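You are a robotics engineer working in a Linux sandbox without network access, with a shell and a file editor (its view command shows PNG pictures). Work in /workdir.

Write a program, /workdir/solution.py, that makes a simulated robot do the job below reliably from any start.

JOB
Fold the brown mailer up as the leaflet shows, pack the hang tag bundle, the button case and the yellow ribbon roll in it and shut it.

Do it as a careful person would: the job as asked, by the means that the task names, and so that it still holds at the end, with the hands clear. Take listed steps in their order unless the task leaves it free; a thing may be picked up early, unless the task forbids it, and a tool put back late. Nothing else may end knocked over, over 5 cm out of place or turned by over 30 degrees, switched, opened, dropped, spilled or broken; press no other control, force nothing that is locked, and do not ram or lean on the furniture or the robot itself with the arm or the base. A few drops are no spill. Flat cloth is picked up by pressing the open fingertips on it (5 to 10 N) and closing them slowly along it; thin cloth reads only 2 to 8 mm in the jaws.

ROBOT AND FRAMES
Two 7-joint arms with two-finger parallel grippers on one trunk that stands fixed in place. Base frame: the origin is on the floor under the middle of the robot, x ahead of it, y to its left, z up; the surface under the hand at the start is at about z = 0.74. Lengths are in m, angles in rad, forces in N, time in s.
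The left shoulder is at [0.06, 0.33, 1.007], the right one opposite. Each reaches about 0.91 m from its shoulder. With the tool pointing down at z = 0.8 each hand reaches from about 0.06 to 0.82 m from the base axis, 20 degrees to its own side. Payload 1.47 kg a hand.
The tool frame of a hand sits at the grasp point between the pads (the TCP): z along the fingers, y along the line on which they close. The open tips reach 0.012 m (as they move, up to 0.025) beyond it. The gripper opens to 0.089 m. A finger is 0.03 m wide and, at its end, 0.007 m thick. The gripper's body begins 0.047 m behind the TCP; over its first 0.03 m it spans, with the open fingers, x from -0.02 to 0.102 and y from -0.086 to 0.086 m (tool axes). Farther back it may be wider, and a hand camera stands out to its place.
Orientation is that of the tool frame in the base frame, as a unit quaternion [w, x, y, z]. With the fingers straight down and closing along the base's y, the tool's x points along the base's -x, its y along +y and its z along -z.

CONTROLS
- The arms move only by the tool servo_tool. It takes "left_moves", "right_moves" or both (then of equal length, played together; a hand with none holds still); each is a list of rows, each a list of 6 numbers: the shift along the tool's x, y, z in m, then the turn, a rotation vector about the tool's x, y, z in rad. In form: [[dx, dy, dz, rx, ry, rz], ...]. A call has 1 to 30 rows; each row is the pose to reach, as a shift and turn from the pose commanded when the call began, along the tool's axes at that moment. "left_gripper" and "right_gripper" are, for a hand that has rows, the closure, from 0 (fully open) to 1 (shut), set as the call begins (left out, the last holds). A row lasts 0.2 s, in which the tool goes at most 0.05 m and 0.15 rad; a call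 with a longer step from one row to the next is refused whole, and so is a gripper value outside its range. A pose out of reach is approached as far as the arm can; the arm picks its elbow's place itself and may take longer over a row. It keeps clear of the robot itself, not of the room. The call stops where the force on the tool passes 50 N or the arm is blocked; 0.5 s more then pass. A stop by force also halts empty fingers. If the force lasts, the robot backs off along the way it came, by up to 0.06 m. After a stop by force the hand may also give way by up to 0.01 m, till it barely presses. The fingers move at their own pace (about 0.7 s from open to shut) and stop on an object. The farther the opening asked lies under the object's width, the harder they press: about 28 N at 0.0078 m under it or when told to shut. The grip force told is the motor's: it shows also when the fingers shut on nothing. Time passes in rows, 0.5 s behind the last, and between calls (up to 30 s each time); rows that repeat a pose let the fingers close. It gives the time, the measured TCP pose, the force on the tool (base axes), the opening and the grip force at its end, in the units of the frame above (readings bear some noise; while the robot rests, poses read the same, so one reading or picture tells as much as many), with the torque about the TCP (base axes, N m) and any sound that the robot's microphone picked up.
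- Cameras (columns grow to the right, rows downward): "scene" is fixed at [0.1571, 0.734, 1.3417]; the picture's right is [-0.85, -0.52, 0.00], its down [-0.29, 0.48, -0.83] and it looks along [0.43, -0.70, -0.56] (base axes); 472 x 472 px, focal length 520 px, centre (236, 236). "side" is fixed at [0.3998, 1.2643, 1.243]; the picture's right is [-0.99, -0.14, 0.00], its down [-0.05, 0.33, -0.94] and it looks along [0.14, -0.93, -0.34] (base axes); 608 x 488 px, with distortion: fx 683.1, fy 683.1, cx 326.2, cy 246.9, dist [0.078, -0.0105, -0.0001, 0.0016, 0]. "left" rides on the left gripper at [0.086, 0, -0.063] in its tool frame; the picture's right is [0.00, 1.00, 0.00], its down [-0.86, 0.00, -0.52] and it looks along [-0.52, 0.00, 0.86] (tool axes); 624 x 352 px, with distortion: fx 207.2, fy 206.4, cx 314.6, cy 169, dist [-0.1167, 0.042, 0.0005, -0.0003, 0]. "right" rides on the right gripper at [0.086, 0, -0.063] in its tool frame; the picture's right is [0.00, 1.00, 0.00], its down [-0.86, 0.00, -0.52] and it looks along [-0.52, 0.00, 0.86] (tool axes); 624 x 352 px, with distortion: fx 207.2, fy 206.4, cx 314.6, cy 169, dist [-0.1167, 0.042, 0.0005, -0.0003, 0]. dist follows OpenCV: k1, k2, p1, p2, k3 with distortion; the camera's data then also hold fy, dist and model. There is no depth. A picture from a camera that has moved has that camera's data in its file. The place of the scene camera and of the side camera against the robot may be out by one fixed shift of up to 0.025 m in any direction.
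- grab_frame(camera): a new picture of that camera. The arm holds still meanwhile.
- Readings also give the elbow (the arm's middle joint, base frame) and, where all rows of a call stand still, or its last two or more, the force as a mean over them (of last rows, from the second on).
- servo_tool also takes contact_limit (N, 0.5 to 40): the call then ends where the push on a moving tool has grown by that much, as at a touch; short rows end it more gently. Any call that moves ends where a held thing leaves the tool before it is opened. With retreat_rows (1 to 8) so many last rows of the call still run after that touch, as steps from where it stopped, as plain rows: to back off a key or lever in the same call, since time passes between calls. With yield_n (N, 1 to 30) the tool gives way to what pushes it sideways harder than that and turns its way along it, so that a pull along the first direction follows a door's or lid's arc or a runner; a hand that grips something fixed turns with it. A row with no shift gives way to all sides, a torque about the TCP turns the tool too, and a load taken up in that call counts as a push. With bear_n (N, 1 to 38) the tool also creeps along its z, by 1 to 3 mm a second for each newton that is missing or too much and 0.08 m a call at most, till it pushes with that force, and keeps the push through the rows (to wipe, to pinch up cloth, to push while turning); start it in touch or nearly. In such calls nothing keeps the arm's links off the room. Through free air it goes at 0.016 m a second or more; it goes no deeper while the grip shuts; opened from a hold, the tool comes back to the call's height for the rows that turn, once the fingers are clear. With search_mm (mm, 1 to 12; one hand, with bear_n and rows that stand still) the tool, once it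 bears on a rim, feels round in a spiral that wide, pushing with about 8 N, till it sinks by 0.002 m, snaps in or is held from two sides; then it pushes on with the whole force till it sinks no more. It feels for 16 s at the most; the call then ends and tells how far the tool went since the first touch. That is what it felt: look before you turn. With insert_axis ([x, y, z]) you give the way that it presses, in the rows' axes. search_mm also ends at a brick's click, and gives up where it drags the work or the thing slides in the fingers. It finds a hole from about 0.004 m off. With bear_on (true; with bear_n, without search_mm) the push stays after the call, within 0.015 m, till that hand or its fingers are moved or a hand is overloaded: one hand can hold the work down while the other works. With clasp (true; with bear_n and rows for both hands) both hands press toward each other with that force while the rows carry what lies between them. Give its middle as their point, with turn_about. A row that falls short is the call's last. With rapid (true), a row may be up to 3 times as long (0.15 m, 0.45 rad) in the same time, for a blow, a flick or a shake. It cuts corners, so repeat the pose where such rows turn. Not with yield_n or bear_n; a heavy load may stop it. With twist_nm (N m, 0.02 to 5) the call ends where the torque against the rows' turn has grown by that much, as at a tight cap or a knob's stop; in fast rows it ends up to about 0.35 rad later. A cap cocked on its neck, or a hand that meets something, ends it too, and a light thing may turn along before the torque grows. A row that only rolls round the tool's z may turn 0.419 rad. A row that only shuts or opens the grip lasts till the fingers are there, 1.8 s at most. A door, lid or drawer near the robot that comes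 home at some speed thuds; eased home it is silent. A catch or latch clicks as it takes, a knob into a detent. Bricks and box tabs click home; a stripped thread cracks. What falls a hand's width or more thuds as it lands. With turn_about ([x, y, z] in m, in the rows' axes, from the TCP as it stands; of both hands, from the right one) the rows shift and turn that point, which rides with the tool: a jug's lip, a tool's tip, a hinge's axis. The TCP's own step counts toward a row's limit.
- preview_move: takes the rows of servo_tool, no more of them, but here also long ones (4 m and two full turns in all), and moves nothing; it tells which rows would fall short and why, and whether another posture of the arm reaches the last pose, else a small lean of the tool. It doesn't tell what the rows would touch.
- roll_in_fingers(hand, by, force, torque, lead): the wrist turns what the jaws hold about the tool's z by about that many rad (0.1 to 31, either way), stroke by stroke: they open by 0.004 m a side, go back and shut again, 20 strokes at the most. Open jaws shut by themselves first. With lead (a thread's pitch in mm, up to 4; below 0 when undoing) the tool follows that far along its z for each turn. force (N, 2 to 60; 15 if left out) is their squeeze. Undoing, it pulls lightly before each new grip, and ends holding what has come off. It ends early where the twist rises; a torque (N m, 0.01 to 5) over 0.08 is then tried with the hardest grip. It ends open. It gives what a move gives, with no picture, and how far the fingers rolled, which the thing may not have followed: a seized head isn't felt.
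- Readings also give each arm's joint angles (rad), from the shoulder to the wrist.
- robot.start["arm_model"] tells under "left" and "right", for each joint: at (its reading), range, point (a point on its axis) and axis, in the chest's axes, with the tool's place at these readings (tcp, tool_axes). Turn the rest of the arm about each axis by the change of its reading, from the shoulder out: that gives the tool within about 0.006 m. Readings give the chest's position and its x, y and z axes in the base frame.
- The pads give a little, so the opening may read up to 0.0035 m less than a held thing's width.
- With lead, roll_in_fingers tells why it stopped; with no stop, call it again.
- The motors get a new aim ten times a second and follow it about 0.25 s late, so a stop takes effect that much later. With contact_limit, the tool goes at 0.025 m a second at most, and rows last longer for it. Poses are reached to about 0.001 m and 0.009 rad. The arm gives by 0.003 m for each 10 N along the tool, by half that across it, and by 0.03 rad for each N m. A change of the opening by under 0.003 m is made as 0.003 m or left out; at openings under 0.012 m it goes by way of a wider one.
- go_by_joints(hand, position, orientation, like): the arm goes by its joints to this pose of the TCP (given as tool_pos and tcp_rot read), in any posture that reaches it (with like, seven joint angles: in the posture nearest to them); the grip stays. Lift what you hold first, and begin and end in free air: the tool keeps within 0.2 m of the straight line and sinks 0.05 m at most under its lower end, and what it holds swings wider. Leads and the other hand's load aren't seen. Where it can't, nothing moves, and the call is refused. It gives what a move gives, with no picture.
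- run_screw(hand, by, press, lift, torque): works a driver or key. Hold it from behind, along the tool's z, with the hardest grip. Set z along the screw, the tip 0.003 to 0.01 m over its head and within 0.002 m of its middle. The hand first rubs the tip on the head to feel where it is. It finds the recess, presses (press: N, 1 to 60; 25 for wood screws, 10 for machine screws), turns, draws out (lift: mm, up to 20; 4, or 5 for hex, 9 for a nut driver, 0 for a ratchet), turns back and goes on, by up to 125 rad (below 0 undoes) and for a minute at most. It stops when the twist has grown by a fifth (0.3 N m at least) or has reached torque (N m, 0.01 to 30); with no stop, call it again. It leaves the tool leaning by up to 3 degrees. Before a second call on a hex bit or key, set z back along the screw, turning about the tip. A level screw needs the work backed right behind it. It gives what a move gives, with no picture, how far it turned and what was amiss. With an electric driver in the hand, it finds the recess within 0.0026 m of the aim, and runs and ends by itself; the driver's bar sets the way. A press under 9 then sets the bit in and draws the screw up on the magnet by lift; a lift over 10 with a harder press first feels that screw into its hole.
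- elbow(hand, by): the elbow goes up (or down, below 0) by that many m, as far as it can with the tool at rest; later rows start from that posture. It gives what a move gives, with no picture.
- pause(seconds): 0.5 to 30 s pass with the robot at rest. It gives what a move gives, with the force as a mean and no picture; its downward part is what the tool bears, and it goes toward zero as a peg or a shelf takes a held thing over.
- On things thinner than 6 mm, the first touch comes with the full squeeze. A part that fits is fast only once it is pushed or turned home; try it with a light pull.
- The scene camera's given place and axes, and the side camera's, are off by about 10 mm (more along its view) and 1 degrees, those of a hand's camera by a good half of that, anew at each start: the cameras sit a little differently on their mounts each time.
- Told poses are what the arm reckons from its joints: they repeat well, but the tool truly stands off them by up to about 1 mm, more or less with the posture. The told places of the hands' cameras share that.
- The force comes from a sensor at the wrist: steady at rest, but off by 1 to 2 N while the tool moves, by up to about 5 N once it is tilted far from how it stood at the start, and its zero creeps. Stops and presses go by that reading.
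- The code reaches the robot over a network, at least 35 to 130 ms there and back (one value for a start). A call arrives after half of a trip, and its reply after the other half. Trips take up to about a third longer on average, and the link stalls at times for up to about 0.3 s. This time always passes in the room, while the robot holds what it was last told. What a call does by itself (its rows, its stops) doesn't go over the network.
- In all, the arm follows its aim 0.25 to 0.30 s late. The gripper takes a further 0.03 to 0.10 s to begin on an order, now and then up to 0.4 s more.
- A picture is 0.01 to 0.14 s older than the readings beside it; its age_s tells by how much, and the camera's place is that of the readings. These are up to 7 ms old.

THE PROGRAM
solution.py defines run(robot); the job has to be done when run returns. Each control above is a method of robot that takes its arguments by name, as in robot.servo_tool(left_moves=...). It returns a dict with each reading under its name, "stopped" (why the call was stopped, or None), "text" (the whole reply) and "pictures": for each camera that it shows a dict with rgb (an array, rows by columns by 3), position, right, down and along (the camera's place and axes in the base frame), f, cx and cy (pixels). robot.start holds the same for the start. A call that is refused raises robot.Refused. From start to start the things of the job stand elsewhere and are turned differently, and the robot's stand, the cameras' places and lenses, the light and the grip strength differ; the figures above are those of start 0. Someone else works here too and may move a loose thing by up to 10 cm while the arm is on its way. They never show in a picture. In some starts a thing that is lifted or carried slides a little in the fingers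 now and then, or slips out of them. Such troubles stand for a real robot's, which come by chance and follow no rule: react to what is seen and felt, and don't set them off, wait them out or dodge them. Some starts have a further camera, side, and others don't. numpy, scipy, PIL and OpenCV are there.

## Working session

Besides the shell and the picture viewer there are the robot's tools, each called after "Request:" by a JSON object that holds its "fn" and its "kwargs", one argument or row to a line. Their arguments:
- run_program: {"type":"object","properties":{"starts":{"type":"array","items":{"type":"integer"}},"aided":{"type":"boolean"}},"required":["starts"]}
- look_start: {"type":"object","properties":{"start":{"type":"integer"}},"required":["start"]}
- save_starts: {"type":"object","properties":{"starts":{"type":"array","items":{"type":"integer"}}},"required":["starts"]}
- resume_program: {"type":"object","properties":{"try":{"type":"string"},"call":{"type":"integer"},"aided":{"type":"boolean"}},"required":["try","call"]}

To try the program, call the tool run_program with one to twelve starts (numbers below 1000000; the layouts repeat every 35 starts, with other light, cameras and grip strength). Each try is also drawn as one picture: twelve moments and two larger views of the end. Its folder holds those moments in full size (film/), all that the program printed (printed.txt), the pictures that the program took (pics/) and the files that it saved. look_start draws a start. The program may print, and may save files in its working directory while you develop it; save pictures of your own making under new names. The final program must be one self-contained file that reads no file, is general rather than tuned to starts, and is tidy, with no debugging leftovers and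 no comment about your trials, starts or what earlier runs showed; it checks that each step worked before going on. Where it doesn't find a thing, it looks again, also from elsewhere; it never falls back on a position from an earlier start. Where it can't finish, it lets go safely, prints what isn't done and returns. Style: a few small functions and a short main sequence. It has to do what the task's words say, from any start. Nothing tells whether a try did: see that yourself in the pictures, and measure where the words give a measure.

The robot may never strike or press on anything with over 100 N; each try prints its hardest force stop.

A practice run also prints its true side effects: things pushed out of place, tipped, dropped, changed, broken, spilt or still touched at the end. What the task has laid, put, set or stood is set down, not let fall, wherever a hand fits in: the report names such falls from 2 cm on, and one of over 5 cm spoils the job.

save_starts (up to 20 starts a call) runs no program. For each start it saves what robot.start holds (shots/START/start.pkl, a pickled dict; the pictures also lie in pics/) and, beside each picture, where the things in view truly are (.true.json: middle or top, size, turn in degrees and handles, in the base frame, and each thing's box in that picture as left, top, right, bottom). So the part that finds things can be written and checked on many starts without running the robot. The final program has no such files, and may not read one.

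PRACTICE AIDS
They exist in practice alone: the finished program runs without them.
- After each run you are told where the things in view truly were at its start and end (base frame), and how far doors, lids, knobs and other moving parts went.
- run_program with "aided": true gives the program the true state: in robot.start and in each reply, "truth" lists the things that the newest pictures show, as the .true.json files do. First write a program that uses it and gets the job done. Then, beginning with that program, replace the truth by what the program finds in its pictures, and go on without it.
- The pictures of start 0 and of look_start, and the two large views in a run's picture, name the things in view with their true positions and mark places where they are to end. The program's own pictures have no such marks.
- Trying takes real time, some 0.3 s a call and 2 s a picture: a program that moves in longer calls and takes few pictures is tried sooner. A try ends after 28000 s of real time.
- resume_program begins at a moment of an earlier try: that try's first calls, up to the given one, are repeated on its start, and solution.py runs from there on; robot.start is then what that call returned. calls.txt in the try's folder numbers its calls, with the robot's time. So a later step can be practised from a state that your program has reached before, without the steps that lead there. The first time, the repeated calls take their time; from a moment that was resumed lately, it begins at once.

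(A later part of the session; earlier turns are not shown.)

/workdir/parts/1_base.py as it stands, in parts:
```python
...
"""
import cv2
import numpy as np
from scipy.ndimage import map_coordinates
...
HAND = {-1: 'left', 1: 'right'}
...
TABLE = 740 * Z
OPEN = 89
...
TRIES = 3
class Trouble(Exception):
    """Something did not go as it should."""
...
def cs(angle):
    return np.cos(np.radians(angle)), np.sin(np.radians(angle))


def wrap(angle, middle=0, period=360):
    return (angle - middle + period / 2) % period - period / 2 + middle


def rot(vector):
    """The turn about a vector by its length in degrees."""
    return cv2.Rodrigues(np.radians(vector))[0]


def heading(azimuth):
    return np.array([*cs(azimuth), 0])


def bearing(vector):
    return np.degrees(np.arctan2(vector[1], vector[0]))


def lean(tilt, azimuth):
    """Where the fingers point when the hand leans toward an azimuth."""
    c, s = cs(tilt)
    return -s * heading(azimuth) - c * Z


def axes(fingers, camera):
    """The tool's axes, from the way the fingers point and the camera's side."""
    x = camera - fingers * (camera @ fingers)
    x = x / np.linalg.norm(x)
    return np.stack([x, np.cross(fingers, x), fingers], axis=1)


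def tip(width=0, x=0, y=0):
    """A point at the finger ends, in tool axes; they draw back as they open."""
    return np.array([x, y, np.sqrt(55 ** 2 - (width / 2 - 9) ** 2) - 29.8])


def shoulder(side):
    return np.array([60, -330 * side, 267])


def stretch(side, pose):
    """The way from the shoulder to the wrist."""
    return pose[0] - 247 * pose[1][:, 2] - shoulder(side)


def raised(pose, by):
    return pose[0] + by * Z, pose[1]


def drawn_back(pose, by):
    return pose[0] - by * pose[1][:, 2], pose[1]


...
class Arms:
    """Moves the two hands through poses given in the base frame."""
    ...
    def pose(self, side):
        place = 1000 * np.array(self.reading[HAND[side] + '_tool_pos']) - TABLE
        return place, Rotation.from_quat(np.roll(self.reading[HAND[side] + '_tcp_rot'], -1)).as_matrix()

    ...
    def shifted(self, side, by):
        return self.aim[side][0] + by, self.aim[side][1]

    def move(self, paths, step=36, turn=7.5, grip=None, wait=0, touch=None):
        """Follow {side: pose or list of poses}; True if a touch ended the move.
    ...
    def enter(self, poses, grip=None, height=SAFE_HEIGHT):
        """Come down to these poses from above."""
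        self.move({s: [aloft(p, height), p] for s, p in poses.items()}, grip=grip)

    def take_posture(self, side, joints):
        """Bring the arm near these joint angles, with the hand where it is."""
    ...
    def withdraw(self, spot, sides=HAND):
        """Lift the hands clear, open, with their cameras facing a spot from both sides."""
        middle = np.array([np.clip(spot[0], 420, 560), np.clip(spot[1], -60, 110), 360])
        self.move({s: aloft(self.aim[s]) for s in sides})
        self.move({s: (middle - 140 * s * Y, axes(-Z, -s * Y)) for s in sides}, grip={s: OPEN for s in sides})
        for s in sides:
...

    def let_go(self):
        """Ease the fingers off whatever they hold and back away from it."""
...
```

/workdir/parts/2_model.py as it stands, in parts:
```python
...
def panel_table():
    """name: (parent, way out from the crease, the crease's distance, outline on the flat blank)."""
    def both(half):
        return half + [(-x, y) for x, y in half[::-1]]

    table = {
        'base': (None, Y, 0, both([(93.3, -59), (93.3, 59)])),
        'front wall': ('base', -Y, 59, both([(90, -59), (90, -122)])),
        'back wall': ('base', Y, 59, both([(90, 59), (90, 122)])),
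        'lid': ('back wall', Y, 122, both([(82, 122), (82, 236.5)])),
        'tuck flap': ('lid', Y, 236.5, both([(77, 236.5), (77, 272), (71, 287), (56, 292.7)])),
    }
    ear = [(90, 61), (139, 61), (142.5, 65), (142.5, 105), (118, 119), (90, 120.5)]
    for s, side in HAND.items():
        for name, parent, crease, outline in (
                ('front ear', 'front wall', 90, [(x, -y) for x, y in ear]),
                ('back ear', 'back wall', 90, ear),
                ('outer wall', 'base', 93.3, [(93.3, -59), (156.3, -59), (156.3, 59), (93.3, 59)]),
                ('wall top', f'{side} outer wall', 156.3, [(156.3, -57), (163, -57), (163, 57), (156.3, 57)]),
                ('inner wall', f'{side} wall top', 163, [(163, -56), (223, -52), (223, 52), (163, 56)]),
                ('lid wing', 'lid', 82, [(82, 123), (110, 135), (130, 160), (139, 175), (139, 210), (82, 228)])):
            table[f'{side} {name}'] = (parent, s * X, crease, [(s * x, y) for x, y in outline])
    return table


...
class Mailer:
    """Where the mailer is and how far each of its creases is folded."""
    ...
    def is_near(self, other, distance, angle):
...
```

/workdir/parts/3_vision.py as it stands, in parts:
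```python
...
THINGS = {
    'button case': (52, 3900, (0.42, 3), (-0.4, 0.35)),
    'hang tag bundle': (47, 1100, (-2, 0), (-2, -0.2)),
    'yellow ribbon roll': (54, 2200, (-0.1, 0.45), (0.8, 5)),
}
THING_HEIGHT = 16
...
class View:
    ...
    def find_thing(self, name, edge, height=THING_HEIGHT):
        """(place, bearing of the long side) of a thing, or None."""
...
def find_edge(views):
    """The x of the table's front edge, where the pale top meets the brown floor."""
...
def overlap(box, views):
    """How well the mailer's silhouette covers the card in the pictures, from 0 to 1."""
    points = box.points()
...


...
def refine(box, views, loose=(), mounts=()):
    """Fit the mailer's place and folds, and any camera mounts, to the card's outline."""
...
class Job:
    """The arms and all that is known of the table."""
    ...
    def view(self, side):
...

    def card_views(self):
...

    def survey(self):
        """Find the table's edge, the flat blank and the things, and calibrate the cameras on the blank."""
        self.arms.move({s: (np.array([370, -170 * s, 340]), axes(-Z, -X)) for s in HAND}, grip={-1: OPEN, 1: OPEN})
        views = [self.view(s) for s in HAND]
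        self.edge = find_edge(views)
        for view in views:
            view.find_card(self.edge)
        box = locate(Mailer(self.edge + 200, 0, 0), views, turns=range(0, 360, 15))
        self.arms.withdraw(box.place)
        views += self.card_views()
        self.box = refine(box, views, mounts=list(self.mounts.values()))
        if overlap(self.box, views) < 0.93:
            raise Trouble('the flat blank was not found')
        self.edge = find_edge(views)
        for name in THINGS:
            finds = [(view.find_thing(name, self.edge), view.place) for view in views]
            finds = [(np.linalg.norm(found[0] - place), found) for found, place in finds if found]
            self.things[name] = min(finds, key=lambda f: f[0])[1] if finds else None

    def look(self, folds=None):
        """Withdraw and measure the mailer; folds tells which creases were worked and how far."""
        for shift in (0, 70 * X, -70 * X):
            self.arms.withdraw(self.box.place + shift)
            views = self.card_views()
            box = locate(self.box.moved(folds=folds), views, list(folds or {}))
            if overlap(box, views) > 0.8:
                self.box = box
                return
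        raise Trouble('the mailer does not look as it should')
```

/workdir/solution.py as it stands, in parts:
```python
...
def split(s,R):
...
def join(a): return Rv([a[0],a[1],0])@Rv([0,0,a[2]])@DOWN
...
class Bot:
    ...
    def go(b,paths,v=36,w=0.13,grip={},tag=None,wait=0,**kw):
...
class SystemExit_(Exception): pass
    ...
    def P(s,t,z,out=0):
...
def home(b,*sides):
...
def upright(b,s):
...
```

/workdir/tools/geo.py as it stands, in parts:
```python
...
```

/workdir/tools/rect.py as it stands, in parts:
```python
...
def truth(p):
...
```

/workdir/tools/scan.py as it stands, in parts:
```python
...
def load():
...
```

View /workdir/view/a.png

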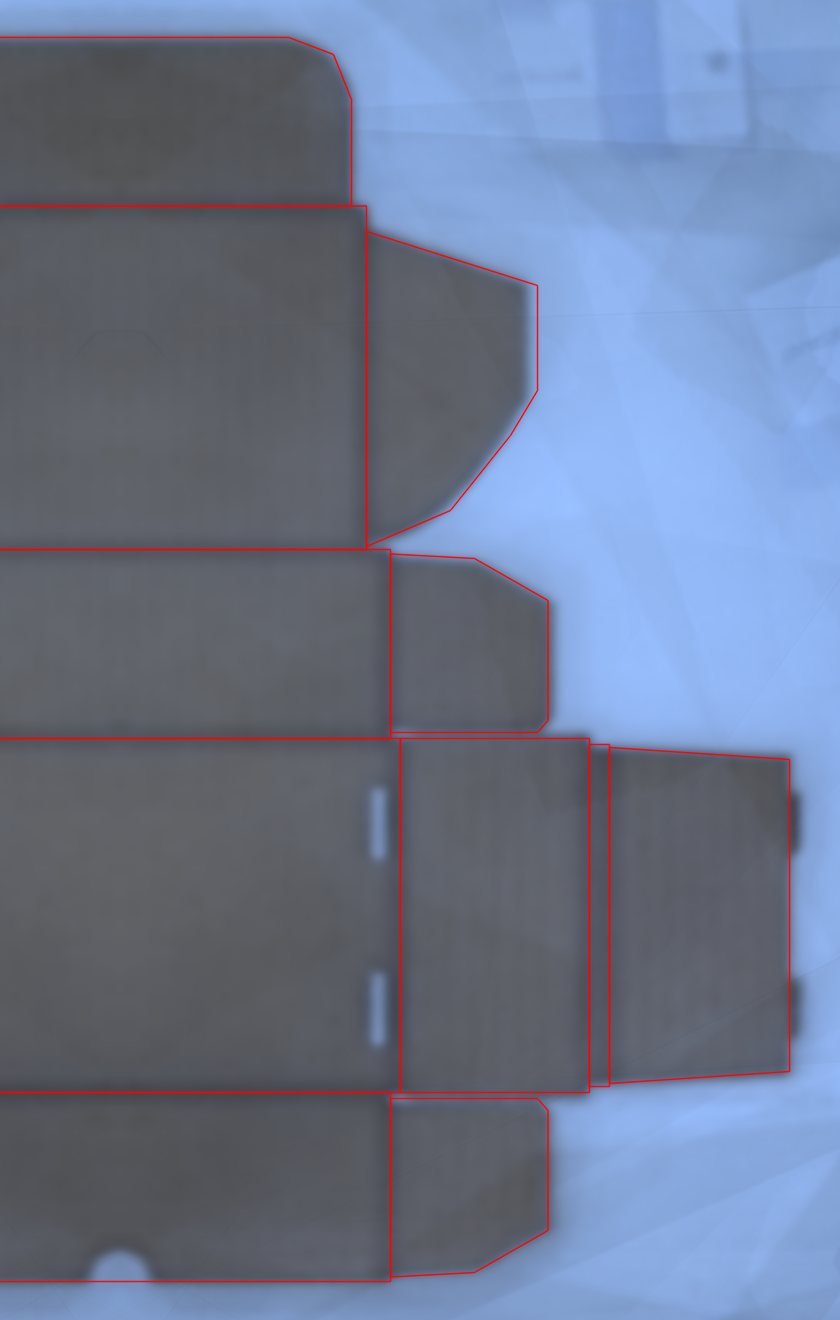

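```bash
cd /workdir && python3 - <<'EOF'
p='parts/2_model.py'; s=open(p).read()
s=s.replace("both([(90, -59), (90, -122)])","both([(90, -59), (90, -122), (11, -122), (6, -113)])")
s=s.replace("[(77, 236.5), (77, 272), (71, 287), (56, 292.7)]","[(76, 236.5), (76, 273), (69, 286.5), (56, 292.3)]")
s=s.replace("ear = [(90, 61), (139, 61), (142.5, 65), (142.5, 105), (118, 119), (90, 120.5)]","ear = [(90, 62), (139, 62), (143, 67), (143, 104), (120, 117), (90, 119)]\n    wing = [(82, 123.5), (96, 129), (108, 137.5), (134.5, 172), (134.5, 210), (82, 228)]")
s=s.replace("[(82, 123), (110, 135), (130, 160), (139, 175), (139, 210), (82, 228)])):","wing)):")
s=s.replace("[(156.3, -57), (163, -57), (163, 57), (156.3, 57)]","[(156.3, -55), (163, -55), (163, 55), (156.3, 55)]").replace("[(163, -56), (223, -52), (223, 52), (163, 56)]","[(163, -55), (223, -52), (223, 52), (163, 55)]")
open(p,'w').write(s)
EOF
cd parts; cat > 4_things.py <<'EOF'
# ------------------------------------------------------- handling the things

MIDDLE = 25
PIVOT = 55 * Y
STACK = 2 * Y


def thing_pose(place, azimuth, tilt, width, height):
    """The jaws round a thing, with their lowest corner at a height."""
    rotation = axes(lean(tilt, azimuth), heading(azimuth))
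    return place + (height + 15 * abs(cs(tilt)[1])) * Z - rotation @ tip(width), rotation


def best_grip(name, place, yaw):
    """(side, azimuth, tilt) for picking a thing up: upright and square where the arm reaches."""
    width = THINGS[name][0]
    skews = dict.fromkeys(range(0, 180, 20), 0) if name == 'yellow ribbon roll' else {
        skew: 2 * abs(skew) for skew in (0, 14, -14, 28, -28)}
    options = []
    for s, (skew, cost), flip, tilt in product(HAND, skews.items(), (0, 180), (10, -10, -20, -30, -45)):
        outward = bearing(place - shoulder(s))
        azimuth = wrap(yaw + skew + flip, outward + 25 * s)
        reach = np.linalg.norm(stretch(s, thing_pose(place, azimuth, tilt, width, 0)))
        if abs(azimuth - outward - 25 * s) < 115 and reach < 685:
            cost += 10 - tilt + np.linalg.norm(place - shoulder(s)) / 15 + abs(azimuth - 100 * s) / 30
            options.append((cost, s, azimuth, tilt))
    if not options:
        raise Trouble(f'the {name} is out of reach')
    return min(options)[1:]


def search(job, name):
    """Look for a thing from one place after another."""
    for x, y, s in product((0, 110, -90), (140, 460), HAND):
        job.arms.withdraw(job.box.place)
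        place = np.array([np.clip(job.edge + 170, 450, 520) + x, -s * y, 330])
        job.arms.move({s: (place, axes(-Z, -s * Y))})
        found = job.view(s).find_thing(name, job.edge)
        if found:
            return found
    raise Trouble(f'the {name} is nowhere to be seen')


def pick_up(job, name):
    """Look at a thing from close by, take it and lift it a little; gives the grip."""
    arms, width = job.arms, THINGS[name][0]
    place, yaw = job.things.get(name) or search(job, name)
    s, azimuth, tilt = best_grip(name, place, yaw)
    arms.enter({s: thing_pose(place, azimuth, tilt, width, 100)}, grip={s: OPEN})
    found = job.things[name] = job.view(s).find_thing(name, job.edge)
    turned = 0 if not found or name == 'yellow ribbon roll' else wrap(found[1] - yaw, 0, 180)
    if not found or np.linalg.norm(found[0] - place) > 25 or abs(turned) > 15:
        raise Trouble(f'the {name} is not where it was')
    low = thing_pose(found[0], azimuth + turned, tilt, width, 2.5)
    arms.move({s: [raised(low, 50), raised(low, 24)]}, grip={s: min(OPEN, width + 34)})
    if arms.move({s: low}, step=4, touch=6):
        raise Trouble(f'something is in the way of the {name}')
    arms.grip({s: width - 7})
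    job.things[name] = None
    arms.move({s: raised(low, 30)}, step=15)
    check_held(arms, s, name)
    return s, azimuth + turned, tilt


def check_held(arms, side, name):
    if not -5 < arms.width(side) - THINGS[name][0] < 6:
        raise Trouble(f'the {name} is not in the fingers')


def set_down(arms, side, name, floor):
    """Lower the held thing till it touches, at most to the pose floor, and let it go."""
    check_held(arms, side, name)
    if not arms.move({side: floor}, step=2, touch=3.5):
        raise Trouble(f'nothing took the weight of the {name}')
    arms.grip({side: THINGS[name][0] + 14})


def turning_spot(edge):
    return np.array([np.clip(500, edge + 80, edge + 170), MIDDLE, 0])


def room_left(job, place):
    """How far a place is from where the mailer and the hands at work will be."""
    sweep = np.linspace(job.box.place + job.box.turn @ PIVOT, turning_spot(job.edge), 9)
    from_blank = np.linalg.norm(sweep - place, axis=1).min() - 305
    return min(abs(place[1] - MIDDLE) - 400, from_blank if job.box.folds['front wall'] < 20 else 99)


def park(job, name):
    """Put a thing down at the side, out of the way and within easy reach."""
    arms, width = job.arms, THINGS[name][0]
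    s, azimuth, tilt = pick_up(job, name)
    others = [found[0] for found in job.things.values() if found]
    spots = [np.array([x, MIDDLE - 420 * s, 0]) for x in np.arange(job.edge + 70, min(job.edge + 350, 680), 10)]
    spot = max(spots, key=lambda p: min([135, 135 + room_left(job, p)] + [np.linalg.norm(p - q) for q in others])
               - abs(p[0] - 500) / 20)
    azimuth = wrap(azimuth, bearing(spot - shoulder(s)))
    over = thing_pose(spot, np.clip(azimuth, -125, 125), tilt, width, 32)
    arms.move({s: [over, raised(over, -20)]}, step=20)
    set_down(arms, s, name, raised(over, -37))
    arms.move({s: raised(over, 70)})
    job.things[name] = job.view(s).find_thing(name, job.edge)


def clear_table(job):
    """Move the things out of the way of the folding."""
    for _ in range(4 * len(THINGS)):
        for name in THINGS:
            job.things[name] = job.things.get(name) or search(job, name)
        in_way = [name for name, (place, _) in job.things.items() if room_left(job, place) < -12]
        if not in_way:
            return
        try:
            park(job, max(in_way, key=lambda name: abs(job.things[name][0][1] - MIDDLE)))
        except Trouble:
            job.arms.let_go()
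        job.arms.withdraw(job.box.place)
    raise Trouble('the things could not be moved aside')


def lay_in(job, name):
    """Carry a thing into the mailer from the front and set it on what is there."""
    arms, box, width = job.arms, job.box, THINGS[name][0]
    if best_grip(name, *(job.things.get(name) or search(job, name)))[2] < 0:
        park(job, name)
        arms.withdraw(box.place)
    s, _, tilt = pick_up(job, name)

    def over(x, y, height, turn=0):
        return thing_pose(box.place + box.turn @ (STACK + (x, y, 0)), box.yaw - 90 - turn, tilt, width, height)

    arms.move({s: [raised(arms.aim[s], 50), over(230 * s, -50, 85, 30 * s)]}, step=25)
    check_held(arms, s, name)
    level = 3 + THING_HEIGHT * len(job.packed)
    arms.move({s: [over(60 * s, -30, 85), over(0, -6, 78), over(0, 0, level + 14)]}, step=18)
    set_down(arms, s, name, over(0, 0, -3))
    arms.move({s: [over(0, -8, 80), over(60 * s, -40, 120), over(220 * s, -60, 140, 50 * s)]})


def is_packed(job, name, views):
    height = 3 + THING_HEIGHT * (len(job.packed) + 1)
    finds = [view.find_thing(name, job.edge, height) for view in views]
    return any((abs(job.box.turn.T @ (found[0] - job.box.place))[:2] < (70, 48)).all() for found in finds if found)


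def pack(job):
    for name in THINGS:
        for _ in range(2 * TRIES):
            try:
                centre(job)
                lay_in(job, name)
            except Trouble:
                job.arms.let_go()
            if is_packed(job, name, job.look()):
                job.packed.append(name)
                break
        else:
            raise Trouble(f'the {name} did not get into the mailer')


EOF
cat > 5_fold.py <<'EOF'
# ------------------------------------------------------------ moving the mailer

def at_edge(edge):
    """The blank with its front wall out over the table's edge, turned to suit the right arm."""
    return Mailer(edge + 72, 50, -65)


def way_to_edge(box, edge):
    """Poses of the blank: to where it has room to turn, round, and out to the edge."""
    goal = at_edge(edge)
    yaw = wrap(goal.yaw, box.yaw)
    stops = np.array([[*(box.place + box.turn @ PIVOT), box.yaw], [*turning_spot(edge), box.yaw],
                      [*turning_spot(edge), yaw], [*(goal.place + goal.turn @ PIVOT), yaw]])
    way = [stops[0]]
    for a, b in zip(stops, stops[1:]):
        way += list(np.linspace(a, b, int(np.linalg.norm((b - a) * (1, 1, 1, 5)) / 25) + 2)[1:])
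    return [Mailer(*(stop[:3] - rot(stop[3] * Z) @ PIVOT)[:2], stop[3]) for stop in way]


def in_corner(box, corner, camera=Y, height=0.7, gap=0):
    """Shut fingers on the table, in the corner between an ear and a side wall."""
    return box.pose(np.r_[corner * (np.array([151, 77]) + gap), height], -Z, camera)


def stroke(way, corner):
    """As much of the way as the arms can go with the right hand in this corner."""
    for n, box in enumerate(way):
        poses = {s: in_corner(box, s * corner) for s in HAND}
        reach = [np.linalg.norm(stretch(s, poses[s])) for s in HAND]
        apart = poses[-1][0][1] - poses[1][0][1]
        if abs(box.yaw - way[0].yaw) > 92 or apart < 70 or min(reach) < 240 or max(reach) > 695:
            return way[:n]
    return way


def drag_to_edge(job):
    """Slide the flat blank between two fingertips, in as many strokes as it takes."""
    arms = job.arms
    for _ in range(2 * TRIES):
        if job.box.is_near(at_edge(job.edge), 9, 4):
            return
        way = way_to_edge(job.box, job.edge)
        corner = max(np.array([(1, 1), (1, -1), (-1, 1), (-1, -1)]), key=lambda c: len(stroke(way, c)))
        way = stroke(way, corner)
        if len(way) < 2:
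            raise Trouble('the blank is out of reach')
        cameras = {s: Y * np.sign(way[len(way) // 2].turn[:, 1] @ heading(25 * s)) for s in HAND}

        def cage(boxes, **place):
            return {s: [in_corner(box, s * corner, cameras[s], **place) for box in boxes] for s in HAND}

        arms.enter({s: p[0] for s, p in cage(way[:1], height=14, gap=8).items()}, grip={-1: 0, 1: 0})
        if not arms.move(cage(way[:1], gap=8), step=3, touch=5):
            arms.move(cage(way[:1]), step=3)
            arms.move(cage(way[1:]), step=13)
            arms.move(cage(way[-1:], height=2, gap=4))
        job.box = way[-1]
        job.look()
    raise Trouble('the blank did not get to the edge of the table')


def centre(job):
    """Slide the mailer by its front wall to where both arms work best, unless it is there."""
    arms, goal = job.arms, Mailer(max(490, job.edge + 85), MIDDLE, -90, job.box.folds)
    if job.box.is_near(goal, 22, 7):
        return

    def on_wall(box, height):
        return box.pose((0, -59, height), -Z, X)

    arms.enter({1: on_wall(job.box, 80)}, grip={1: 34})
    arms.move({1: on_wall(job.box, 38)}, step=10)
    pinch_card(arms, 1)
    arms.move({1: on_wall(goal, 39)}, step=15, turn=4.5)
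    arms.grip({1: 30})
    job.box = goal
    job.look()


def pinch_card(arms, *sides):
    arms.grip(dict.fromkeys(sides, 0))
    check_card(arms, *sides)


def check_card(arms, *sides):
    if not all(1 < arms.width(s) < 9 for s in sides):
        raise Trouble('the card is not in the fingers')


# -------------------------------------------------------- front and back walls

def press_down(arms, side, pose):
    """Come down the last bit onto the card and bear on it."""
    arms.move({side: raised(pose, 16)}, step=20)
    arms.move({side: pose}, step=4)


def on_base(box):
    return box.pose((-30, 18, -2.5), lean(24, 90), -X)


def on_side_wall(box, side):
    """Open fingers pressing a flat side wall to the table."""
    return box.pose((190 * side, 0, -7.5), lean(15, 90 - 90 * side), side * X, tip(70, 15))


def under_front(box, angle, tilt=45, push=2):
    """Shut fingers, from the robot's side, under the front wall at an angle."""
    along, face = rot(-angle * X) @ -Y, rot(-angle * X) @ Z
    fingers, flat = lean(tilt, -90), rot(tilt * X) @ Y
    crease = np.array([-30, push - 59, 1.5])
    if angle < 90 - tilt:
        point = crease + 63 * along - 1.5 * face + 14 * fingers - 6.3 * flat
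    else:
        point = crease + 49 * along - (1.5 + 5 * abs(flat @ face)) * face
    return box.pose(point, fingers, -X)


def under_lid(box, angle, x=-48):
    """Shut left fingers behind the lid, which is in line with the back wall at an angle."""
    along, face = rot(angle * X) @ Y, rot(angle * X) @ Z
    tilt, azimuth = (np.interp(angle, (26, 80, 120, 150), v) for v in ((55, 50, 35, 25), (190, 175, 135, 120)))
    tool = axes(lean(tilt, azimuth), heading(azimuth - 90))
    depth = np.clip((x + 77) / max(tool[0, 2], 0.1), 0, 35)
    corners = np.array([(i, j * (5 + k / 12), -k) for i, j, k in product((-15, 15), (-1, 1), (0, depth))]) @ tool.T
    point = (x, 59, 1.5) + 198 * along - (1.5 + (corners @ face).max()) * face
    return box.pose(point, tool[:, 2], tool[:, 0])


def crease_front(job):
    """Lift the front wall from below, where it stands out over the table's edge."""
    drag_to_edge(job)
    arms, box = job.arms, job.box
    arms.enter({-1: raised(on_base(box), 40), 1: under_front(box, 60, 25, -70)}, grip={-1: 0, 1: 0})
    press_down(arms, -1, on_base(box))
    arms.move({1: [under_front(box, 20, 25, -14), under_front(box, 0, 25, -12)]}, step=20)
    arms.move({1: [under_front(box, angle, 25, 1) for angle in (0, 5, 10, 15)]}, step=4)
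    arms.move({1: [under_front(box, angle, np.interp(angle, (15, 40), (25, 45))) for angle in range(20, 101, 5)]},
              step=6, wait=10)
    arms.move({1: [under_front(box, angle, push=0) for angle in (90, 80, 70, 60)] + [under_front(box, 60, push=-25)]},
              step=12)


def crease_back(job):
    """Press the sprung front wall down so that the lid tips up, get under the lid and lift it."""
    arms, box = job.arms, job.box

    def on_front(angle):
        c, s = cs(angle)
        return box.pose((30, -59 - 34 * c + 6.5 * s, 2 + 34 * s), -Z, X)

    front, above = box.folds['front wall'], box.pose((30, -70, 90), -Z, X)
    holding = box.pose((20, -5, -2), lean(18, -45), X)
    arms.enter({1: above, -1: under_lid(box, 30, -190)}, grip={-1: 0, 1: 0})
    arms.move({1: on_front(front + 10), -1: under_lid(box, 26, -165)}, step=20)
    arms.move({1: [on_front(angle) for angle in np.linspace(front, 0, 5)]}, step=6)
    arms.move({-1: under_lid(box, 26)}, step=20)
    arms.move({1: [on_front(20), on_front(40), above]}, step=8)
    arms.move({1: raised(holding, 60)}, step=20)
    press_down(arms, 1, holding)
    arms.move({-1: [under_lid(box, angle) for angle in range(32, 97, 8)]}, step=18, wait=10)
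    arms.move({-1: [under_lid(box, angle) for angle in range(88, 23, -8)] + [under_lid(box, 24, -170)]}, step=25)


def raise_front(job):
    """Overbend the front wall so that it springs back to upright."""
    arms, box = job.arms, job.box
    arms.enter({-1: raised(on_base(box), 100), 1: under_front(box, 60, push=-50)}, grip={-1: 0, 1: 0})
    press_down(arms, -1, on_base(box))
    arms.move({1: under_front(box, 25, push=-10)}, step=10)
    arms.move({1: [under_front(box, angle) for angle in np.linspace(30, 149, 13)]}, step=6, wait=40)
    arms.move({1: [under_front(box, angle, push=0) for angle in range(140, 69, -10)] + [under_front(box, 70, push=-25)]},
              step=12)


def raise_back(job):
    """Overbend the back wall, by the lid, so that it springs back to upright."""
    arms, box = job.arms, job.box
    arms.enter({-1: under_lid(box, 26, -170), 1: raised(on_side_wall(box, 1), 100)}, grip={-1: 0, 1: 70})
    press_down(arms, 1, on_side_wall(box, 1))
    arms.move({-1: under_lid(box, 26)}, step=20)
    arms.move({-1: [under_lid(box, angle) for angle in range(32, 153, 8)]}, step=18, wait=40)
    arms.move({-1: [under_lid(box, angle) for angle in range(144, 63, -8)] + [under_lid(box, 64, -170)]}, step=25)


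# ---------------------------------------------------------- ears and side walls

def behind_ear(box, side, end, angle, gap=0):
    """Shut fingers on the outside of the back (end 1) or front (end -1) ear at an angle."""
    c, s = cs(angle)
    along, face = np.array([side * c, -end * s, 0]), np.array([side * s, end * c, 0])
    azimuth = np.interp(angle, (0, 45, 90, 150), (15, 0, -20, -50) if end > 0 else (-30, -25, -20, -15))
    fingers = lean(np.interp(angle, (0, 90, 150), (45, 42, 36)), azimuth) * (side, 1, 1)
    camera = heading(azimuth + 90) * (side, 1, 1)
    corners = np.array(list(product((-15, 15), (-5, 5), [0]))) @ axes(fingers, camera).T
    touching = np.average(corners, axis=0, weights=np.exp(-(corners @ face) / 2))
    point = (90 * side, 60 * end, 0) + (38 - touching @ along) * along + (1.5 + gap - (corners @ face).min()) * face
    return box.pose(point + (6 - corners[:, 2].min()) * Z, fingers, camera)


def fold_ears(job, side):
    """Overbend the two ears of one side so that they stay turned in."""
    centre(job)
    arms, box = job.arms, job.box
    arms.enter({-side: raised(on_side_wall(box, -side), 100), side: drawn_back(behind_ear(box, side, 1, -15, 12), 120)},
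               grip={-side: 70, side: 0})
    press_down(arms, -side, on_side_wall(box, -side))
    for end, most in ((1, 150), (-1, 144)):
        start = behind_ear(box, side, end, -15, 12)
        arms.move({side: [drawn_back(start, 75), start]}, step=25)
        arms.move({side: [behind_ear(box, side, end, angle) for angle in np.linspace(-5, most, 14)]}, step=9, wait=30)
        arms.move({side: [behind_ear(box, side, end, angle) for angle in np.linspace(most, 75, 6)]}, step=12)
        arms.move({side: drawn_back(arms.aim[side], 90)})


def on_front_wall(box, side, lift=0, roll=0):
    """The jaws round the front wall, with the mailer lifted and rolled by them."""
    turn = rot(side * roll * Y)
    return box.pose(turn @ (52 * side, -59, 34) + lift * Z, turn @ lean(25, 90 - 90 * side), side * X)


def at_side(box, side, x, z, tilt, width, y=-28, slant=35):
    """The outer fingertip at (x, z) beside a side wall; the hand slants forward, clear of the lid."""
    c, s = cs(tilt)
    point = side * (x - c * width / 2), y, z + s * width / 2
    return box.pose(point, rot(side * tilt * Y) @ lean(slant, -90), Y, tip(width, -15))


def raise_side(arms, box, side):
    """Lift the mailer to get a finger under a side wall, stand that up and turn its top in."""
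    def under(angle, radius=112):
        c, s = cs(angle)
        return at_side(box, side, 96.7 + radius * c, radius * s - 3.5, 55, 0)

    holding = on_front_wall(box, -side)
    arms.enter({-side: drawn_back(holding, 70), side: at_side(box, side, 260, 70, 55, 0)}, grip={-side: 40, side: 0})
    arms.move({-side: holding, side: at_side(box, side, 250, 22, 55, 0)}, step=15)
    pinch_card(arms, -side)
    arms.move({-side: on_front_wall(box, -side, 35, 8)}, step=8)
    check_card(arms, -side)
    arms.move({side: at_side(box, side, 203, 22, 55, 0)}, step=10)
    arms.move({-side: holding, side: under(23)}, step=8)
    arms.move({side: [under(angle) for angle in range(30, 91, 10)] + [under(88, 100)]}, step=12)
    arms.move({side: at_side(box, side, 131, 54, 55, 48)}, grip={side: 48}, step=20, wait=2)
    arms.move({side: [at_side(box, side, x, z, tilt, 48) for x, z, tilt in ((100, 52, 55), (98.5, 51, 40), (97.5, 50, 27))]},
              step=6, turn=4)


def tuck_in_side(arms, box, side, depth):
    """Close the jaws down on a side wall so that its tabs sink into their slots."""
    arms.move({side: [at_side(box, side, 96.5, 47, 0, 48), at_side(box, side, 96, 25, 0, 48, -22, 28)]}, step=5, turn=4)
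    for width, z in ((38, 19), (30, 14), (24, 12), (17, 12), (12, 18)):
        arms.move({side: at_side(box, side, 95.5, z, 0, width, -22, 28)}, grip={side: width}, step=10, wait=2)
    arms.grip({side: 6})
    arms.move({side: raised(arms.aim[side], -depth)}, step=3, wait=2)
    arms.grip({side: 24})


def press_side_home(arms, box, side):
    def on_top(height):
        return box.pose((88 * side, -4, height), lean(25, -90), Y, tip(0, -15))

    arms.move({side: arms.shifted(side, box.turn @ (0, -30, 80))})
    arms.move({side: [on_top(82), on_top(70)]}, grip={side: 0}, step=8)
    arms.move({side: on_top(55)}, step=3, wait=3)
    arms.move({side: [on_top(85), raised(box.pose((100 * side, -50, 85), lean(25, -90), Y), 20)]})


def roll_side(job, side):
    """Stand a side wall up, roll its inner wall over the ears and lock it till it clicks."""
    centre(job)
    arms, box, clicks = job.arms, job.box, job.arms.clicks
    first = box.folds[HAND[-side] + ' outer wall'] < 45
    raise_side(arms, box, side)
    if first:
        # Nothing holds the back wall upright yet, so the free hand does while its ear is trapped.
        arms.grip({-side: 30})
        arms.move({-side: drawn_back(arms.aim[-side], 70)})
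        arms.move({-side: [under_lid(box, 110, -200), under_lid(box, 68, -200), under_lid(box, 68)]}, grip={-side: 0})
        arms.move({-side: [under_lid(box, angle) for angle in (80, 90, 98)]}, step=10)
    for depth in (10, 12, 14):
        tuck_in_side(arms, box, side, depth)
        if first and depth == 10:
            arms.move({-side: [under_lid(box, 75), under_lid(box, 75, -200)]})
        press_side_home(arms, box, side)
        if arms.clicks >= clicks + 2:
            break
        arms.move({side: at_side(box, side, 100, 85, 0, 48, -45)}, grip={side: 48}, wait=3)
    else:
        raise Trouble(f'the {HAND[side]} wall did not click home')
    if not first:
        arms.grip({-side: 30})
        arms.move({-side: drawn_back(arms.aim[-side], 70)})


# ---------------------------------------------------------------------- the lid

def on_lid(tilt, point):
    """A point of the lid, which has come forward from upright by tilt; z runs from its crease to the tuck flap's."""
    return (0, 59, 64.5) + rot(tilt * X) @ point


def on_tuck(box, angle, tilt=0):
    """The right jaws round the tuck flap, from the side."""
    flap = rot((tilt + angle) * X)
    return box.pose(on_lid(tilt, (52, 0, 114.4)) + flap @ (32 * Z), flap @ lean(70, 0), flap @ -Z)


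def on_wing(box, side, angle, tilt=3):
    """The jaws round a wing of the lid."""
    lid, along = rot(tilt * X), heading(-angle) * (side, 1, 1)
    return box.pose(on_lid(tilt, (82 * side, 0, 66) + 20 * along), lid @ (-along - Z) / np.sqrt(2), lid @ Z)


def lid_press(box, tilt, along=114.4):
    return box.pose(on_lid(tilt, (15, 0, along)) + 3 * Z, lean(12, 0), Y)


def astride(box, tilt, angle, slant):
    """Open jaws over the ridge between lid and tuck flap, which set the angles of both."""
    point = on_lid(tilt, (5, 0, 114.4)) + rot((tilt + angle) * X) @ (0, 1.5, 33)
    return box.pose(point, lean(slant, -90), X, tip(43, 0, 21.5))


def fold_tuck(job):
    centre(job)
    arms, box = job.arms, job.box
    tilt, angle = box.folds['lid'] + box.folds['back wall'] - 90, box.folds['tuck flap']
    start, holding = on_tuck(box, angle, tilt), on_front_wall(box, -1)
    arms.enter({1: drawn_back(start, 90), -1: drawn_back(holding, 80)}, grip={1: 50, -1: 26})
    arms.move({1: start, -1: holding}, step=20)
    pinch_card(arms, -1, 1)
    arms.move({1: [on_tuck(box, a) for a in np.linspace(angle, 115, 8)]}, step=10, wait=30)
    arms.move({1: [on_tuck(box, a) for a in (100, 86, 72)]}, step=10)
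    arms.grip({1: 24, -1: 24})
    arms.move({1: drawn_back(arms.aim[1], 110), -1: drawn_back(holding, 90)})
    arms.move({-1: arms.shifted(-1, box.turn @ (-60, 0, 30))})


def release_wing(arms, box, side):
    arms.grip({side: 16})
    arms.move({side: drawn_back(on_wing(box, side, 90, 30), 60)}, step=15)
    arms.move({side: arms.shifted(side, box.turn @ (120 * side, 0, 70))})
    arms.withdraw(box.place, [side])


def fold_wings(job):
    """Fold both wings in, lead them inside the walls and leave the lid half lowered."""
    centre(job)
    arms, box = job.arms, job.box
    tilt = box.folds['lid'] + box.folds['back wall'] - 90
    start = {s: on_wing(box, s, box.folds[HAND[s] + ' lid wing'], tilt) for s in HAND}
    arms.enter({s: drawn_back(start[s], 150) for s in HAND}, grip={-1: 50, 1: 50})
    for s in HAND:
        arms.take_posture(s, [1.88, -1.6, -1.24, 1.97, -0.9, 1.3, -0.86])
    arms.move(start, step=20)
    pinch_card(arms, -1, 1)
    arms.move({s: [on_wing(box, s, a) for a in np.linspace(box.folds[HAND[s] + ' lid wing'], 93, 8)] for s in HAND},
              step=10)
    arms.move({s: [on_wing(box, s, 93, t) for t in (10, 20, 30)] for s in HAND}, step=8)
    release_wing(arms, box, 1)
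    arms.enter({1: raised(lid_press(box, 30), 30)}, grip={1: 0})
    arms.move({1: raised(lid_press(box, 30), -1)}, step=8)
    release_wing(arms, box, -1)
    arms.move({1: [lid_press(box, t) for t in (37, 44, 52)]}, step=8, wait=25)
    arms.move({1: [lid_press(box, t) for t in (44, 36, 28)]}, step=10)


def shut(job):
    """Bend the tuck flap in behind the front wall and press the lid home."""
    arms, box = job.arms, job.box
    tilt, angle = box.folds['lid'] + box.folds['back wall'] - 90, box.folds['tuck flap']
    arms.enter({1: raised(astride(box, tilt, angle, 0), 25)}, grip={1: 43})
    course = [(tilt, angle + 5, 0), (tilt + 2, 86, 0), (tilt + 3, 98, 0), (tilt + 4, 110, 0),
              (50, 112, 10), (58, 112, 18), (64, 111, 24), (69, 106, 28)]
    arms.move({1: [astride(box, *point) for point in course]}, step=4)
    arms.move({1: raised(arms.aim[1], 60)}, grip={1: 60}, step=8)
    arms.move({1: raised(lid_press(box, 65, 100), 25)}, grip={1: 0})
    arms.move({1: [lid_press(box, t, 100) for t in (70, 80, 86, 92.5)]}, step=6, wait=25)


EOF
cat > 6_main.py <<'EOF'
# --------------------------------------------------------------- main sequence

def prepare(job):
    if job.box is None:
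        job.survey()
    clear_table(job)


def ears(side):
    return {f'{HAND[side]} front ear': 90, f'{HAND[side]} back ear': 90}


def walls(side):
    return {f'{HAND[side]} {part}': 90 for part in ('outer wall', 'wall top', 'inner wall')}


# what is done, how, and the angles at which the creases should then rest
STEPS = [
    ('make room', prepare, {}),
    ('crease the front wall', crease_front, {'front wall': 50}),
    ('crease the back wall', crease_back, {'back wall': 42, 'front wall': 38}),
    ('stand the front wall up', raise_front, {'front wall': 84}),
    ('stand the back wall up', raise_back, {'back wall': 82}),
    ('fold the right ears in', partial(fold_ears, side=1), ears(1)),
    ('fold the left ears in', partial(fold_ears, side=-1), ears(-1)),
    ('roll the right wall in', partial(roll_side, side=1), walls(1)),
    ('roll the left wall in', partial(roll_side, side=-1), walls(-1)),
    ('pack the things', pack, {}),
    ('fold the tuck flap', fold_tuck, {'tuck flap': 65, 'lid': 5}),
    ('fold the wings in', fold_wings, {'lid': 35, 'left lid wing': 85, 'right lid wing': 85}),
    ('shut the lid', shut, {'lid': 90, 'tuck flap': 90}),
]


def carry_out(job, action, folds):
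    """Do one step and look whether it worked; try again if it did not."""
    for _ in range(TRIES):
        try:
            action(job)
            trouble = None
        except Trouble as error:
            trouble = error
            job.arms.let_go()
        if job.box:
            job.look(folds)
            short = [name for name, angle in folds.items() if job.box.folds[name] < angle - 15]
            if not short and not trouble:
                return
            trouble = trouble or Trouble(f'not folded far enough: {", ".join(short)}')
    raise trouble


def run(robot):
    job = Job(robot)
    for n, (_, action, folds) in enumerate(STEPS):
        try:
            carry_out(job, action, folds)
        except Trouble as trouble:
            print(f'Gave up: {trouble}. Not done: {"; ".join(step[0] for step in STEPS[n:])}.')
            with suppress(Trouble):
                job.arms.let_go()
                job.arms.withdraw(job.box.place if job.box else 450 * X)
            return
    print('The mailer is folded, packed and shut.')
EOF
python3 - <<'EOF'
p='1_base.py'; s=open(p).read()
s=s.replace("import cv2\n","from contextlib import suppress\nfrom functools import partial\nfrom itertools import product\n\nimport cv2\n"); open(p,'w').write(s)
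p='3_vision.py'; s=open(p).read()
s=s.replace("""                self.box = box
                return
""","""                self.box = box
                return views
""").replace("""        self.box = refine(box, views, mounts=list(self.mounts.values()))
        if overlap(self.box, views) < 0.93:
            raise Trouble('the flat blank was not found')
        self.edge = find_edge(views)""","""        box = refine(box, views, mounts=list(self.mounts.values()))
        if overlap(box, views) < 0.92:
            raise Trouble('the flat blank was not found')
        self.box, self.edge = box, find_edge(views)""")
open(p,'w').write(s)
EOF
cat > dev.py <<'EOF'


# ======================= development harness =======================
import sys as _sys, pickle as _pickle, time as _time
np.set_printoptions(suppress=True,precision=1,linewidth=220)
_SH={'front wall':'F','back wall':'B','left front ear':'eLF','right front ear':'eRF','left back ear':'eLB','right back ear':'eRB','left outer wall':'Lo','left wall top':'Lt','left inner wall':'Li','right outer wall':'Ro','right wall top':'Rt','right inner wall':'Ri','lid':'lid','tuck flap':'tuck','left lid wing':'wL','right lid wing':'wR'}
_D=dict(T={},fresh={},n=0,job=None,log=[],looks=[],pics=[],states=[],seen={})
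def _note(r):
    t=r.get('truth',[]); t=t['things'] if isinstance(t,dict) else t
    _D['fresh']={x['name']:x for x in t}; _D['T'].update(_D['fresh']); _D['seen'].update(_D['fresh'])
def _true(T):
    m=T.get('brown mailer')
    if not m: return None
    yaw=m['yaw']; P=[T.get(f'brown mailer {k} outer wall') for k in('left','right')]
    if all(P): yaw=bearing(np.array(P[1]['pivot'])-P[0]['pivot'])
    return Mailer(m['centre'][0]*1e3,m['centre'][1]*1e3,yaw),{n[13:]:t['now'] for n,t in T.items() if 'now' in t and n.startswith('brown')}
def _L(*a): _D['log'].append(' '.join(map(str,a)))
def _P(*a): _L(*a); print(*a)
_call=Arms.call
def _dcall(self,control,**k):
    r=_call(self,control,**k); _D['n']+=1; _note(r)
    if control=='grab_frame': _D['pics'].append((k['camera'],r['pictures'][k['camera']],self.pose(1 if k['camera']=='right' else -1)))
    if r.get('stopped') or 'out of reach' in r['text']: _L('   !',control,r.get('stopped'),*[l[:300] for l in r['text'].split('\n') if 'out of reach' in l])
    if r.get('heard'): _L('   heard',r['heard'])
    return r
Arms.call=_dcall
_move=Arms.move
def _dmove(self,*a,**k):
    f=_sys._getframe(1)
    while f.f_code.co_name in('grip','enter'): f=f.f_back
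    try: return _move(self,*a,**k)
    finally:
        b=_D['job'].box or Mailer(0,0,0); T=_D['fresh']; t=_true(T); s=''
        for h in HAND:
            p,R=self.pose(h); q=b.turn.T@(p+R@tip(self.width(h))-b.place); J=np.abs(self.reading[HAND[h]+'_joint angles'])
            if q[2]<250: s+=f" {HAND[h][0]}{np.round(q).astype(int)}F{b.turn.T@self.reading[HAND[h]+'_wrist_force']}w{self.width(h):.0f}"
            if J[[0,2,4,6]].max()>2.9: s+=f" J{HAND[h][0]}{np.round(self.reading[HAND[h]+'_joint angles'],1)}"
        if t: s+=f" m{np.round(b.turn.T@(t[0].place-b.place))[:2].astype(int)}y{wrap(t[0].yaw-b.yaw):.0f}t{T['brown mailer']['tilt']} "+' '.join(f"{_SH[n]}{v:.0f}" for n,v in sorted(t[1].items()) if abs(v-b.folds[n])>2.5)
        if 'THINGS' in f.f_code.co_names or f.f_code.co_name in('over',): 
            n=f.f_locals.get('name'); x=T.get(n)
            if x: s+=f" @{np.round(np.array(x['centre'])*1e3-TABLE).astype(int)}y{x['yaw']:.0f}t{x['tilt']}"
        if f.f_code.co_name!='withdraw' or ' J' in s: _L(f"#{_D['n']} {f.f_code.co_name}:{f.f_lineno}{s}")
Arms.move=_dmove
_init=Job.__init__
def _dinit(self,robot):
    _init(self,robot); _D['job']=self; _note(robot.start)
    if RESUME:
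        self.box=Mailer(*RESUME['box']); self.edge=RESUME['edge']; self.packed=RESUME['packed']
        self.things={n:(np.array(f[0]),f[1]) if f else None for n,f in RESUME['things'].items()}
        for s in HAND: self.mounts[s][:]=RESUME['mounts'][s]
Job.__init__=_dinit
def _report(self,tag,prior,folds,views):
    t=_true(_D['seen']); b=self.box
    _D['looks'].append(dict(tag=tag,prior=prior and (*prior.place[:2],prior.yaw,prior.folds),folds=folds,edge=self.edge,mounts={s:m.copy() for s,m in self.mounts.items()},pics=_D['pics'][-(4 if tag=='survey' else 2):],truth=dict(_D['seen'])))
    if not b: return
    s=f"  {tag} ({b.place[0]:.0f},{b.place[1]:.0f},{b.yaw:.0f})"+(f" o{overlap(b,views):.2f}" if views else '')
    if t:
        s+=f" err{(b.place-t[0].place)[:2]}{wrap(b.yaw-t[0].yaw):.1f} "+' '.join(f"{_SH[n]}{b.folds[n]:.0f}/{v:.0f}" for n,v in t[1].items() if abs(v-b.folds[n])>4 or n in(folds or {}))
        if OVERRIDE and (tag!='survey'): self.box=Mailer(*t[0].place[:2],t[0].yaw,{**(prior.folds if prior else {}),**(folds or {}),**t[1]})
    else: s+=' '+' '.join(f"{_SH[n]}{b.folds[n]:.0f}" for n in folds or {})
    _P(s)
_look=Job.look
def _dlook(self,folds=None):
    prior=self.box; self.arms.withdraw(self.box.place); _D['seen']={}; v=None
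    try: v=_look(self,folds)
    except Trouble as e:
        _P('  LOOK FAILED',e)
        if not OVERRIDE: raise
        v=self.card_views()
    finally: _report(self,'look',prior,folds,v)
    return v
Job.look=_dlook
_survey=Job.survey
def _dsurvey(self):
    try: _survey(self)
    finally:
        _report(self,'survey',None,None,None); _P(f'  edge {self.edge}',*self.mounts.values(),*[f"{n[:3]}{f[0][:2]}{f[1]:.0f}" if f else '-' for n,f in self.things.items()])
Job.survey=_dsurvey
_tinit=Trouble.__init__
def _dt(self,*a): _tinit(self,*a); _P(f"  #{_D['n']} TROUBLE",*a)
Trouble.__init__=_dt
_carry=carry_out
def carry_out(job,action,folds):
    k=[s[1] for s in STEPS].index(action)
    if k<FIRST or k>LAST: return
    b=job.box
    _D['states'].append((k,_D['n'],b and dict(box=(float(b.place[0]),float(b.place[1]),float(b.yaw),{n:float(v) for n,v in b.folds.items()}),edge=float(job.edge),packed=list(job.packed),things={n:(f[0].tolist(),float(f[1])) if f else None for n,f in job.things.items()},mounts={s:m.tolist() for s,m in job.mounts.items()})))
    _L(f"== {k} {STEPS[k][0]} after call {_D['n']} clock {job.arms.reading['clock']} real {_time.time()-_D['t0']:.0f}")
    _carry(job,action,folds)
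_run=run
def run(robot):
    _D['t0']=_time.time(); _D['n']=BASE
    try: _run(robot)
    finally:
        _L(f"end real {_time.time()-_D['t0']:.0f}")
        open('log.txt','w').write('\n'.join(_D['log'])+'\n'); _pickle.dump(_D['states'],open('states.pkl','wb')); _pickle.dump(_D['looks'],open('looks.pkl','wb'))
EOF
cat > /workdir/tools/mk.py <<'EOF'
#!/usr/bin/env python3
"""mk.py final | mk.py [o] [last=K] [from=RUN:K] [tries=N] [extra=FILE]"""
import sys,glob,pickle
a=dict((x.split('=')+[1])[:2] for x in sys.argv[1:])
s=''.join(open(f).read() for f in sorted(glob.glob('/workdir/parts/[0-9]_*.py')))
if 'final' not in a:
    st=None;k=n=0
    if 'from' in a:
        r,k=a['from'].split(':'); k=int(k); d=glob.glob(f'/workdir/runs/{int(r):03d}_*')[0]
        _,n,st=[x for x in pickle.load(open(d+'/states.pkl','rb')) if x[0]==k][0]; print('resume',d.split('/')[-1],'call',n)
    s+=f"\nOVERRIDE={'o' in a}; FIRST={k}; LAST={a.get('last',99)}; BASE={n}; RESUME={st!r}\nTRIES={a.get('tries',3)}\n"+open('/workdir/parts/dev.py').read()
    if 'extra' in a: s+=open(a['extra']).read()
open('/workdir/solution.py','w').write(s); compile(s,'solution.py','exec')
EOF
chmod +x /workdir/tools/mk.py; cd /workdir; tools/mk.py final; cat > tools/plan.py <<'EOF'
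import sys,glob; sys.path.insert(0,'tools')
from rect import truth
exec(open('solution.py').read())
E={0:365,1:365,2:415,3:365,4:315,5:265,6:265,7:265,8:315,9:365,10:315,11:415,12:265,13:315,14:265,15:265,16:365,17:315,18:365,19:315,20:315,21:315,22:365,23:265,24:315,25:265,26:415,27:315,28:315,29:315,30:365,31:365,32:465,33:315,34:365}
for i in range(35):
    T={}
    for p in glob.glob(f'shots/{i}/pics/*.true.json'): T.update(truth(p[:-10]))
    m=T['brown mailer']; b=Mailer(m['centre'][0]*1e3,m['centre'][1]*1e3,m['yaw']); out=[]
    class J: box=b; edge=E[i]
    g=[]
    for n in THINGS:
        p=np.r_[np.array(T[n]['centre'][:2])*1e3,0]; s,az,t=best_grip(n,p,T[n]['yaw']); g.append(f"{n[:3]}{'P' if room_left(J,p)<-12 else ' '}({s},{az:.0f},{t},{wrap(az-T[n]['yaw'],0,180) if 'rib' not in n else 0:.0f})")
    for k in range(6):
        if b.is_near(at_edge(E[i]),9,4): break
        way=way_to_edge(b,E[i]); c=max(np.array([(1,1),(1,-1),(-1,1),(-1,-1)]),key=lambda c:len(stroke(way,c))); w=stroke(way,c)
        if len(w)<2: out.append('STUCK'); break
        out.append(f"{w[-1].yaw-b.yaw:.0f}"); b=w[-1]
    print(i,E[i],out,*g)
EOF
python3 tools/plan.py
```

```text
0 365 ['48'] but (-1,-83,10,0) hanP(1,61,10,0) yelP(1,59,-10,0)
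1 365 ['23'] but (-1,-54,10,0) hanP(1,92,10,0) yelP(1,105,10,0)
2 415 ['18'] but (-1,-118,10,0) hanP(1,-27,10,0) yelP(1,100,10,0)
3 365 ['35'] butP(-1,-22,10,0) hanP(1,-6,10,0) yelP(1,107,10,0)
4 315 ['68'] but (-1,47,10,0) hanP(1,52,10,-0) yelP(1,103,10,0)
5 265 ['-5'] butP(-1,-99,10,0) hanP(1,4,10,0) yelP(1,101,10,0)
6 265 ['STUCK'] but (-1,32,10,0) hanP(1,107,10,0) yelP(1,95,10,0)
7 265 ['60'] butP(-1,16,10,0) han (1,110,10,0) yelP(1,91,10,0)
8 315 ['7'] butP(-1,-95,10,0) hanP(1,56,10,0) yelP(1,90,10,0)
9 365 ['-69', '-54'] butP(-1,-70,10,0) hanP(1,32,-10,0) yelP(1,96,10,0)
10 315 ['80'] butP(-1,16,10,0) hanP(1,58,10,-0) yelP(1,95,10,0)
11 415 ['54', '88', '20'] butP(-1,35,-10,-0) hanP(1,-42,10,0) yelP(1,94,10,0)
12 265 ['-57'] butP(-1,-43,10,0) hanP(1,-16,10,0) yelP(1,97,10,0)
13 315 ['-87', '-29', '-53'] butP(-1,-135,10,0) hanP(1,-0,10,0) yelP(1,108,10,0)
14 265 ['51'] butP(-1,-128,10,0) hanP(1,47,10,0) yelP(1,101,10,0)
15 265 ['17'] butP(-1,-66,10,0) hanP(1,133,10,-0) yelP(1,78,-20,0)
16 365 ['9'] butP(-1,-82,10,0) han (1,129,10,0) yel (1,97,10,0)
17 315 ['63'] but (-1,-118,10,-0) hanP(1,151,10,0) yelP(1,94,10,0)
18 365 ['-28'] butP(-1,-96,10,0) hanP(1,14,10,0) yelP(1,109,10,0)
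19 315 ['84'] butP(-1,-92,10,0) hanP(1,105,10,-0) yelP(1,96,10,0)
20 315 ['16'] butP(-1,-127,10,0) hanP(1,20,10,0) yel (1,91,10,0)
21 315 ['-92', '-53'] but (-1,48,10,0) hanP(1,142,10,0) yelP(1,105,10,0)
22 365 ['-39', '-64', '-54'] but (-1,-49,10,0) hanP(1,68,-10,0) yelP(1,101,10,0)
23 265 ['33'] butP(-1,-50,10,0) hanP(1,155,10,0) yelP(1,98,10,0)
24 315 ['-2'] butP(-1,-38,10,0) hanP(1,55,10,0) yelP(1,91,10,0)
25 265 ['-22'] butP(-1,-55,10,-0) han (1,109,10,0) yelP(1,105,10,0)
26 415 ['16'] but (-1,19,10,0) hanP(-1,-49,-45,0) yelP(1,97,10,0)
27 315 ['-3'] butP(-1,-30,10,0) hanP(1,51,10,0) yelP(1,125,10,0)
28 315 ['-20'] butP(-1,-143,10,0) hanP(1,11,10,0) yelP(1,106,10,0)
29 315 ['26'] but (-1,-93,10,0) hanP(1,19,10,0) yelP(1,99,10,0)
30 365 ['4'] butP(-1,-13,10,-0) hanP(1,66,10,0) yel (1,97,10,0)
31 365 ['29'] butP(-1,-60,10,0) hanP(1,-26,-20,0) yelP(1,100,10,0)
32 465 ['41'] butP(-1,-50,10,-0) han (1,104,10,0) yelP(1,-1,-20,0)
33 315 ['27'] but (-1,-28,10,0) hanP(1,-37,10,0) yelP(1,100,10,0)
34 365 ['-4'] but (-1,13,10,-0) hanP(1,4,-20,-0) yelP(1,95,10,0)
```

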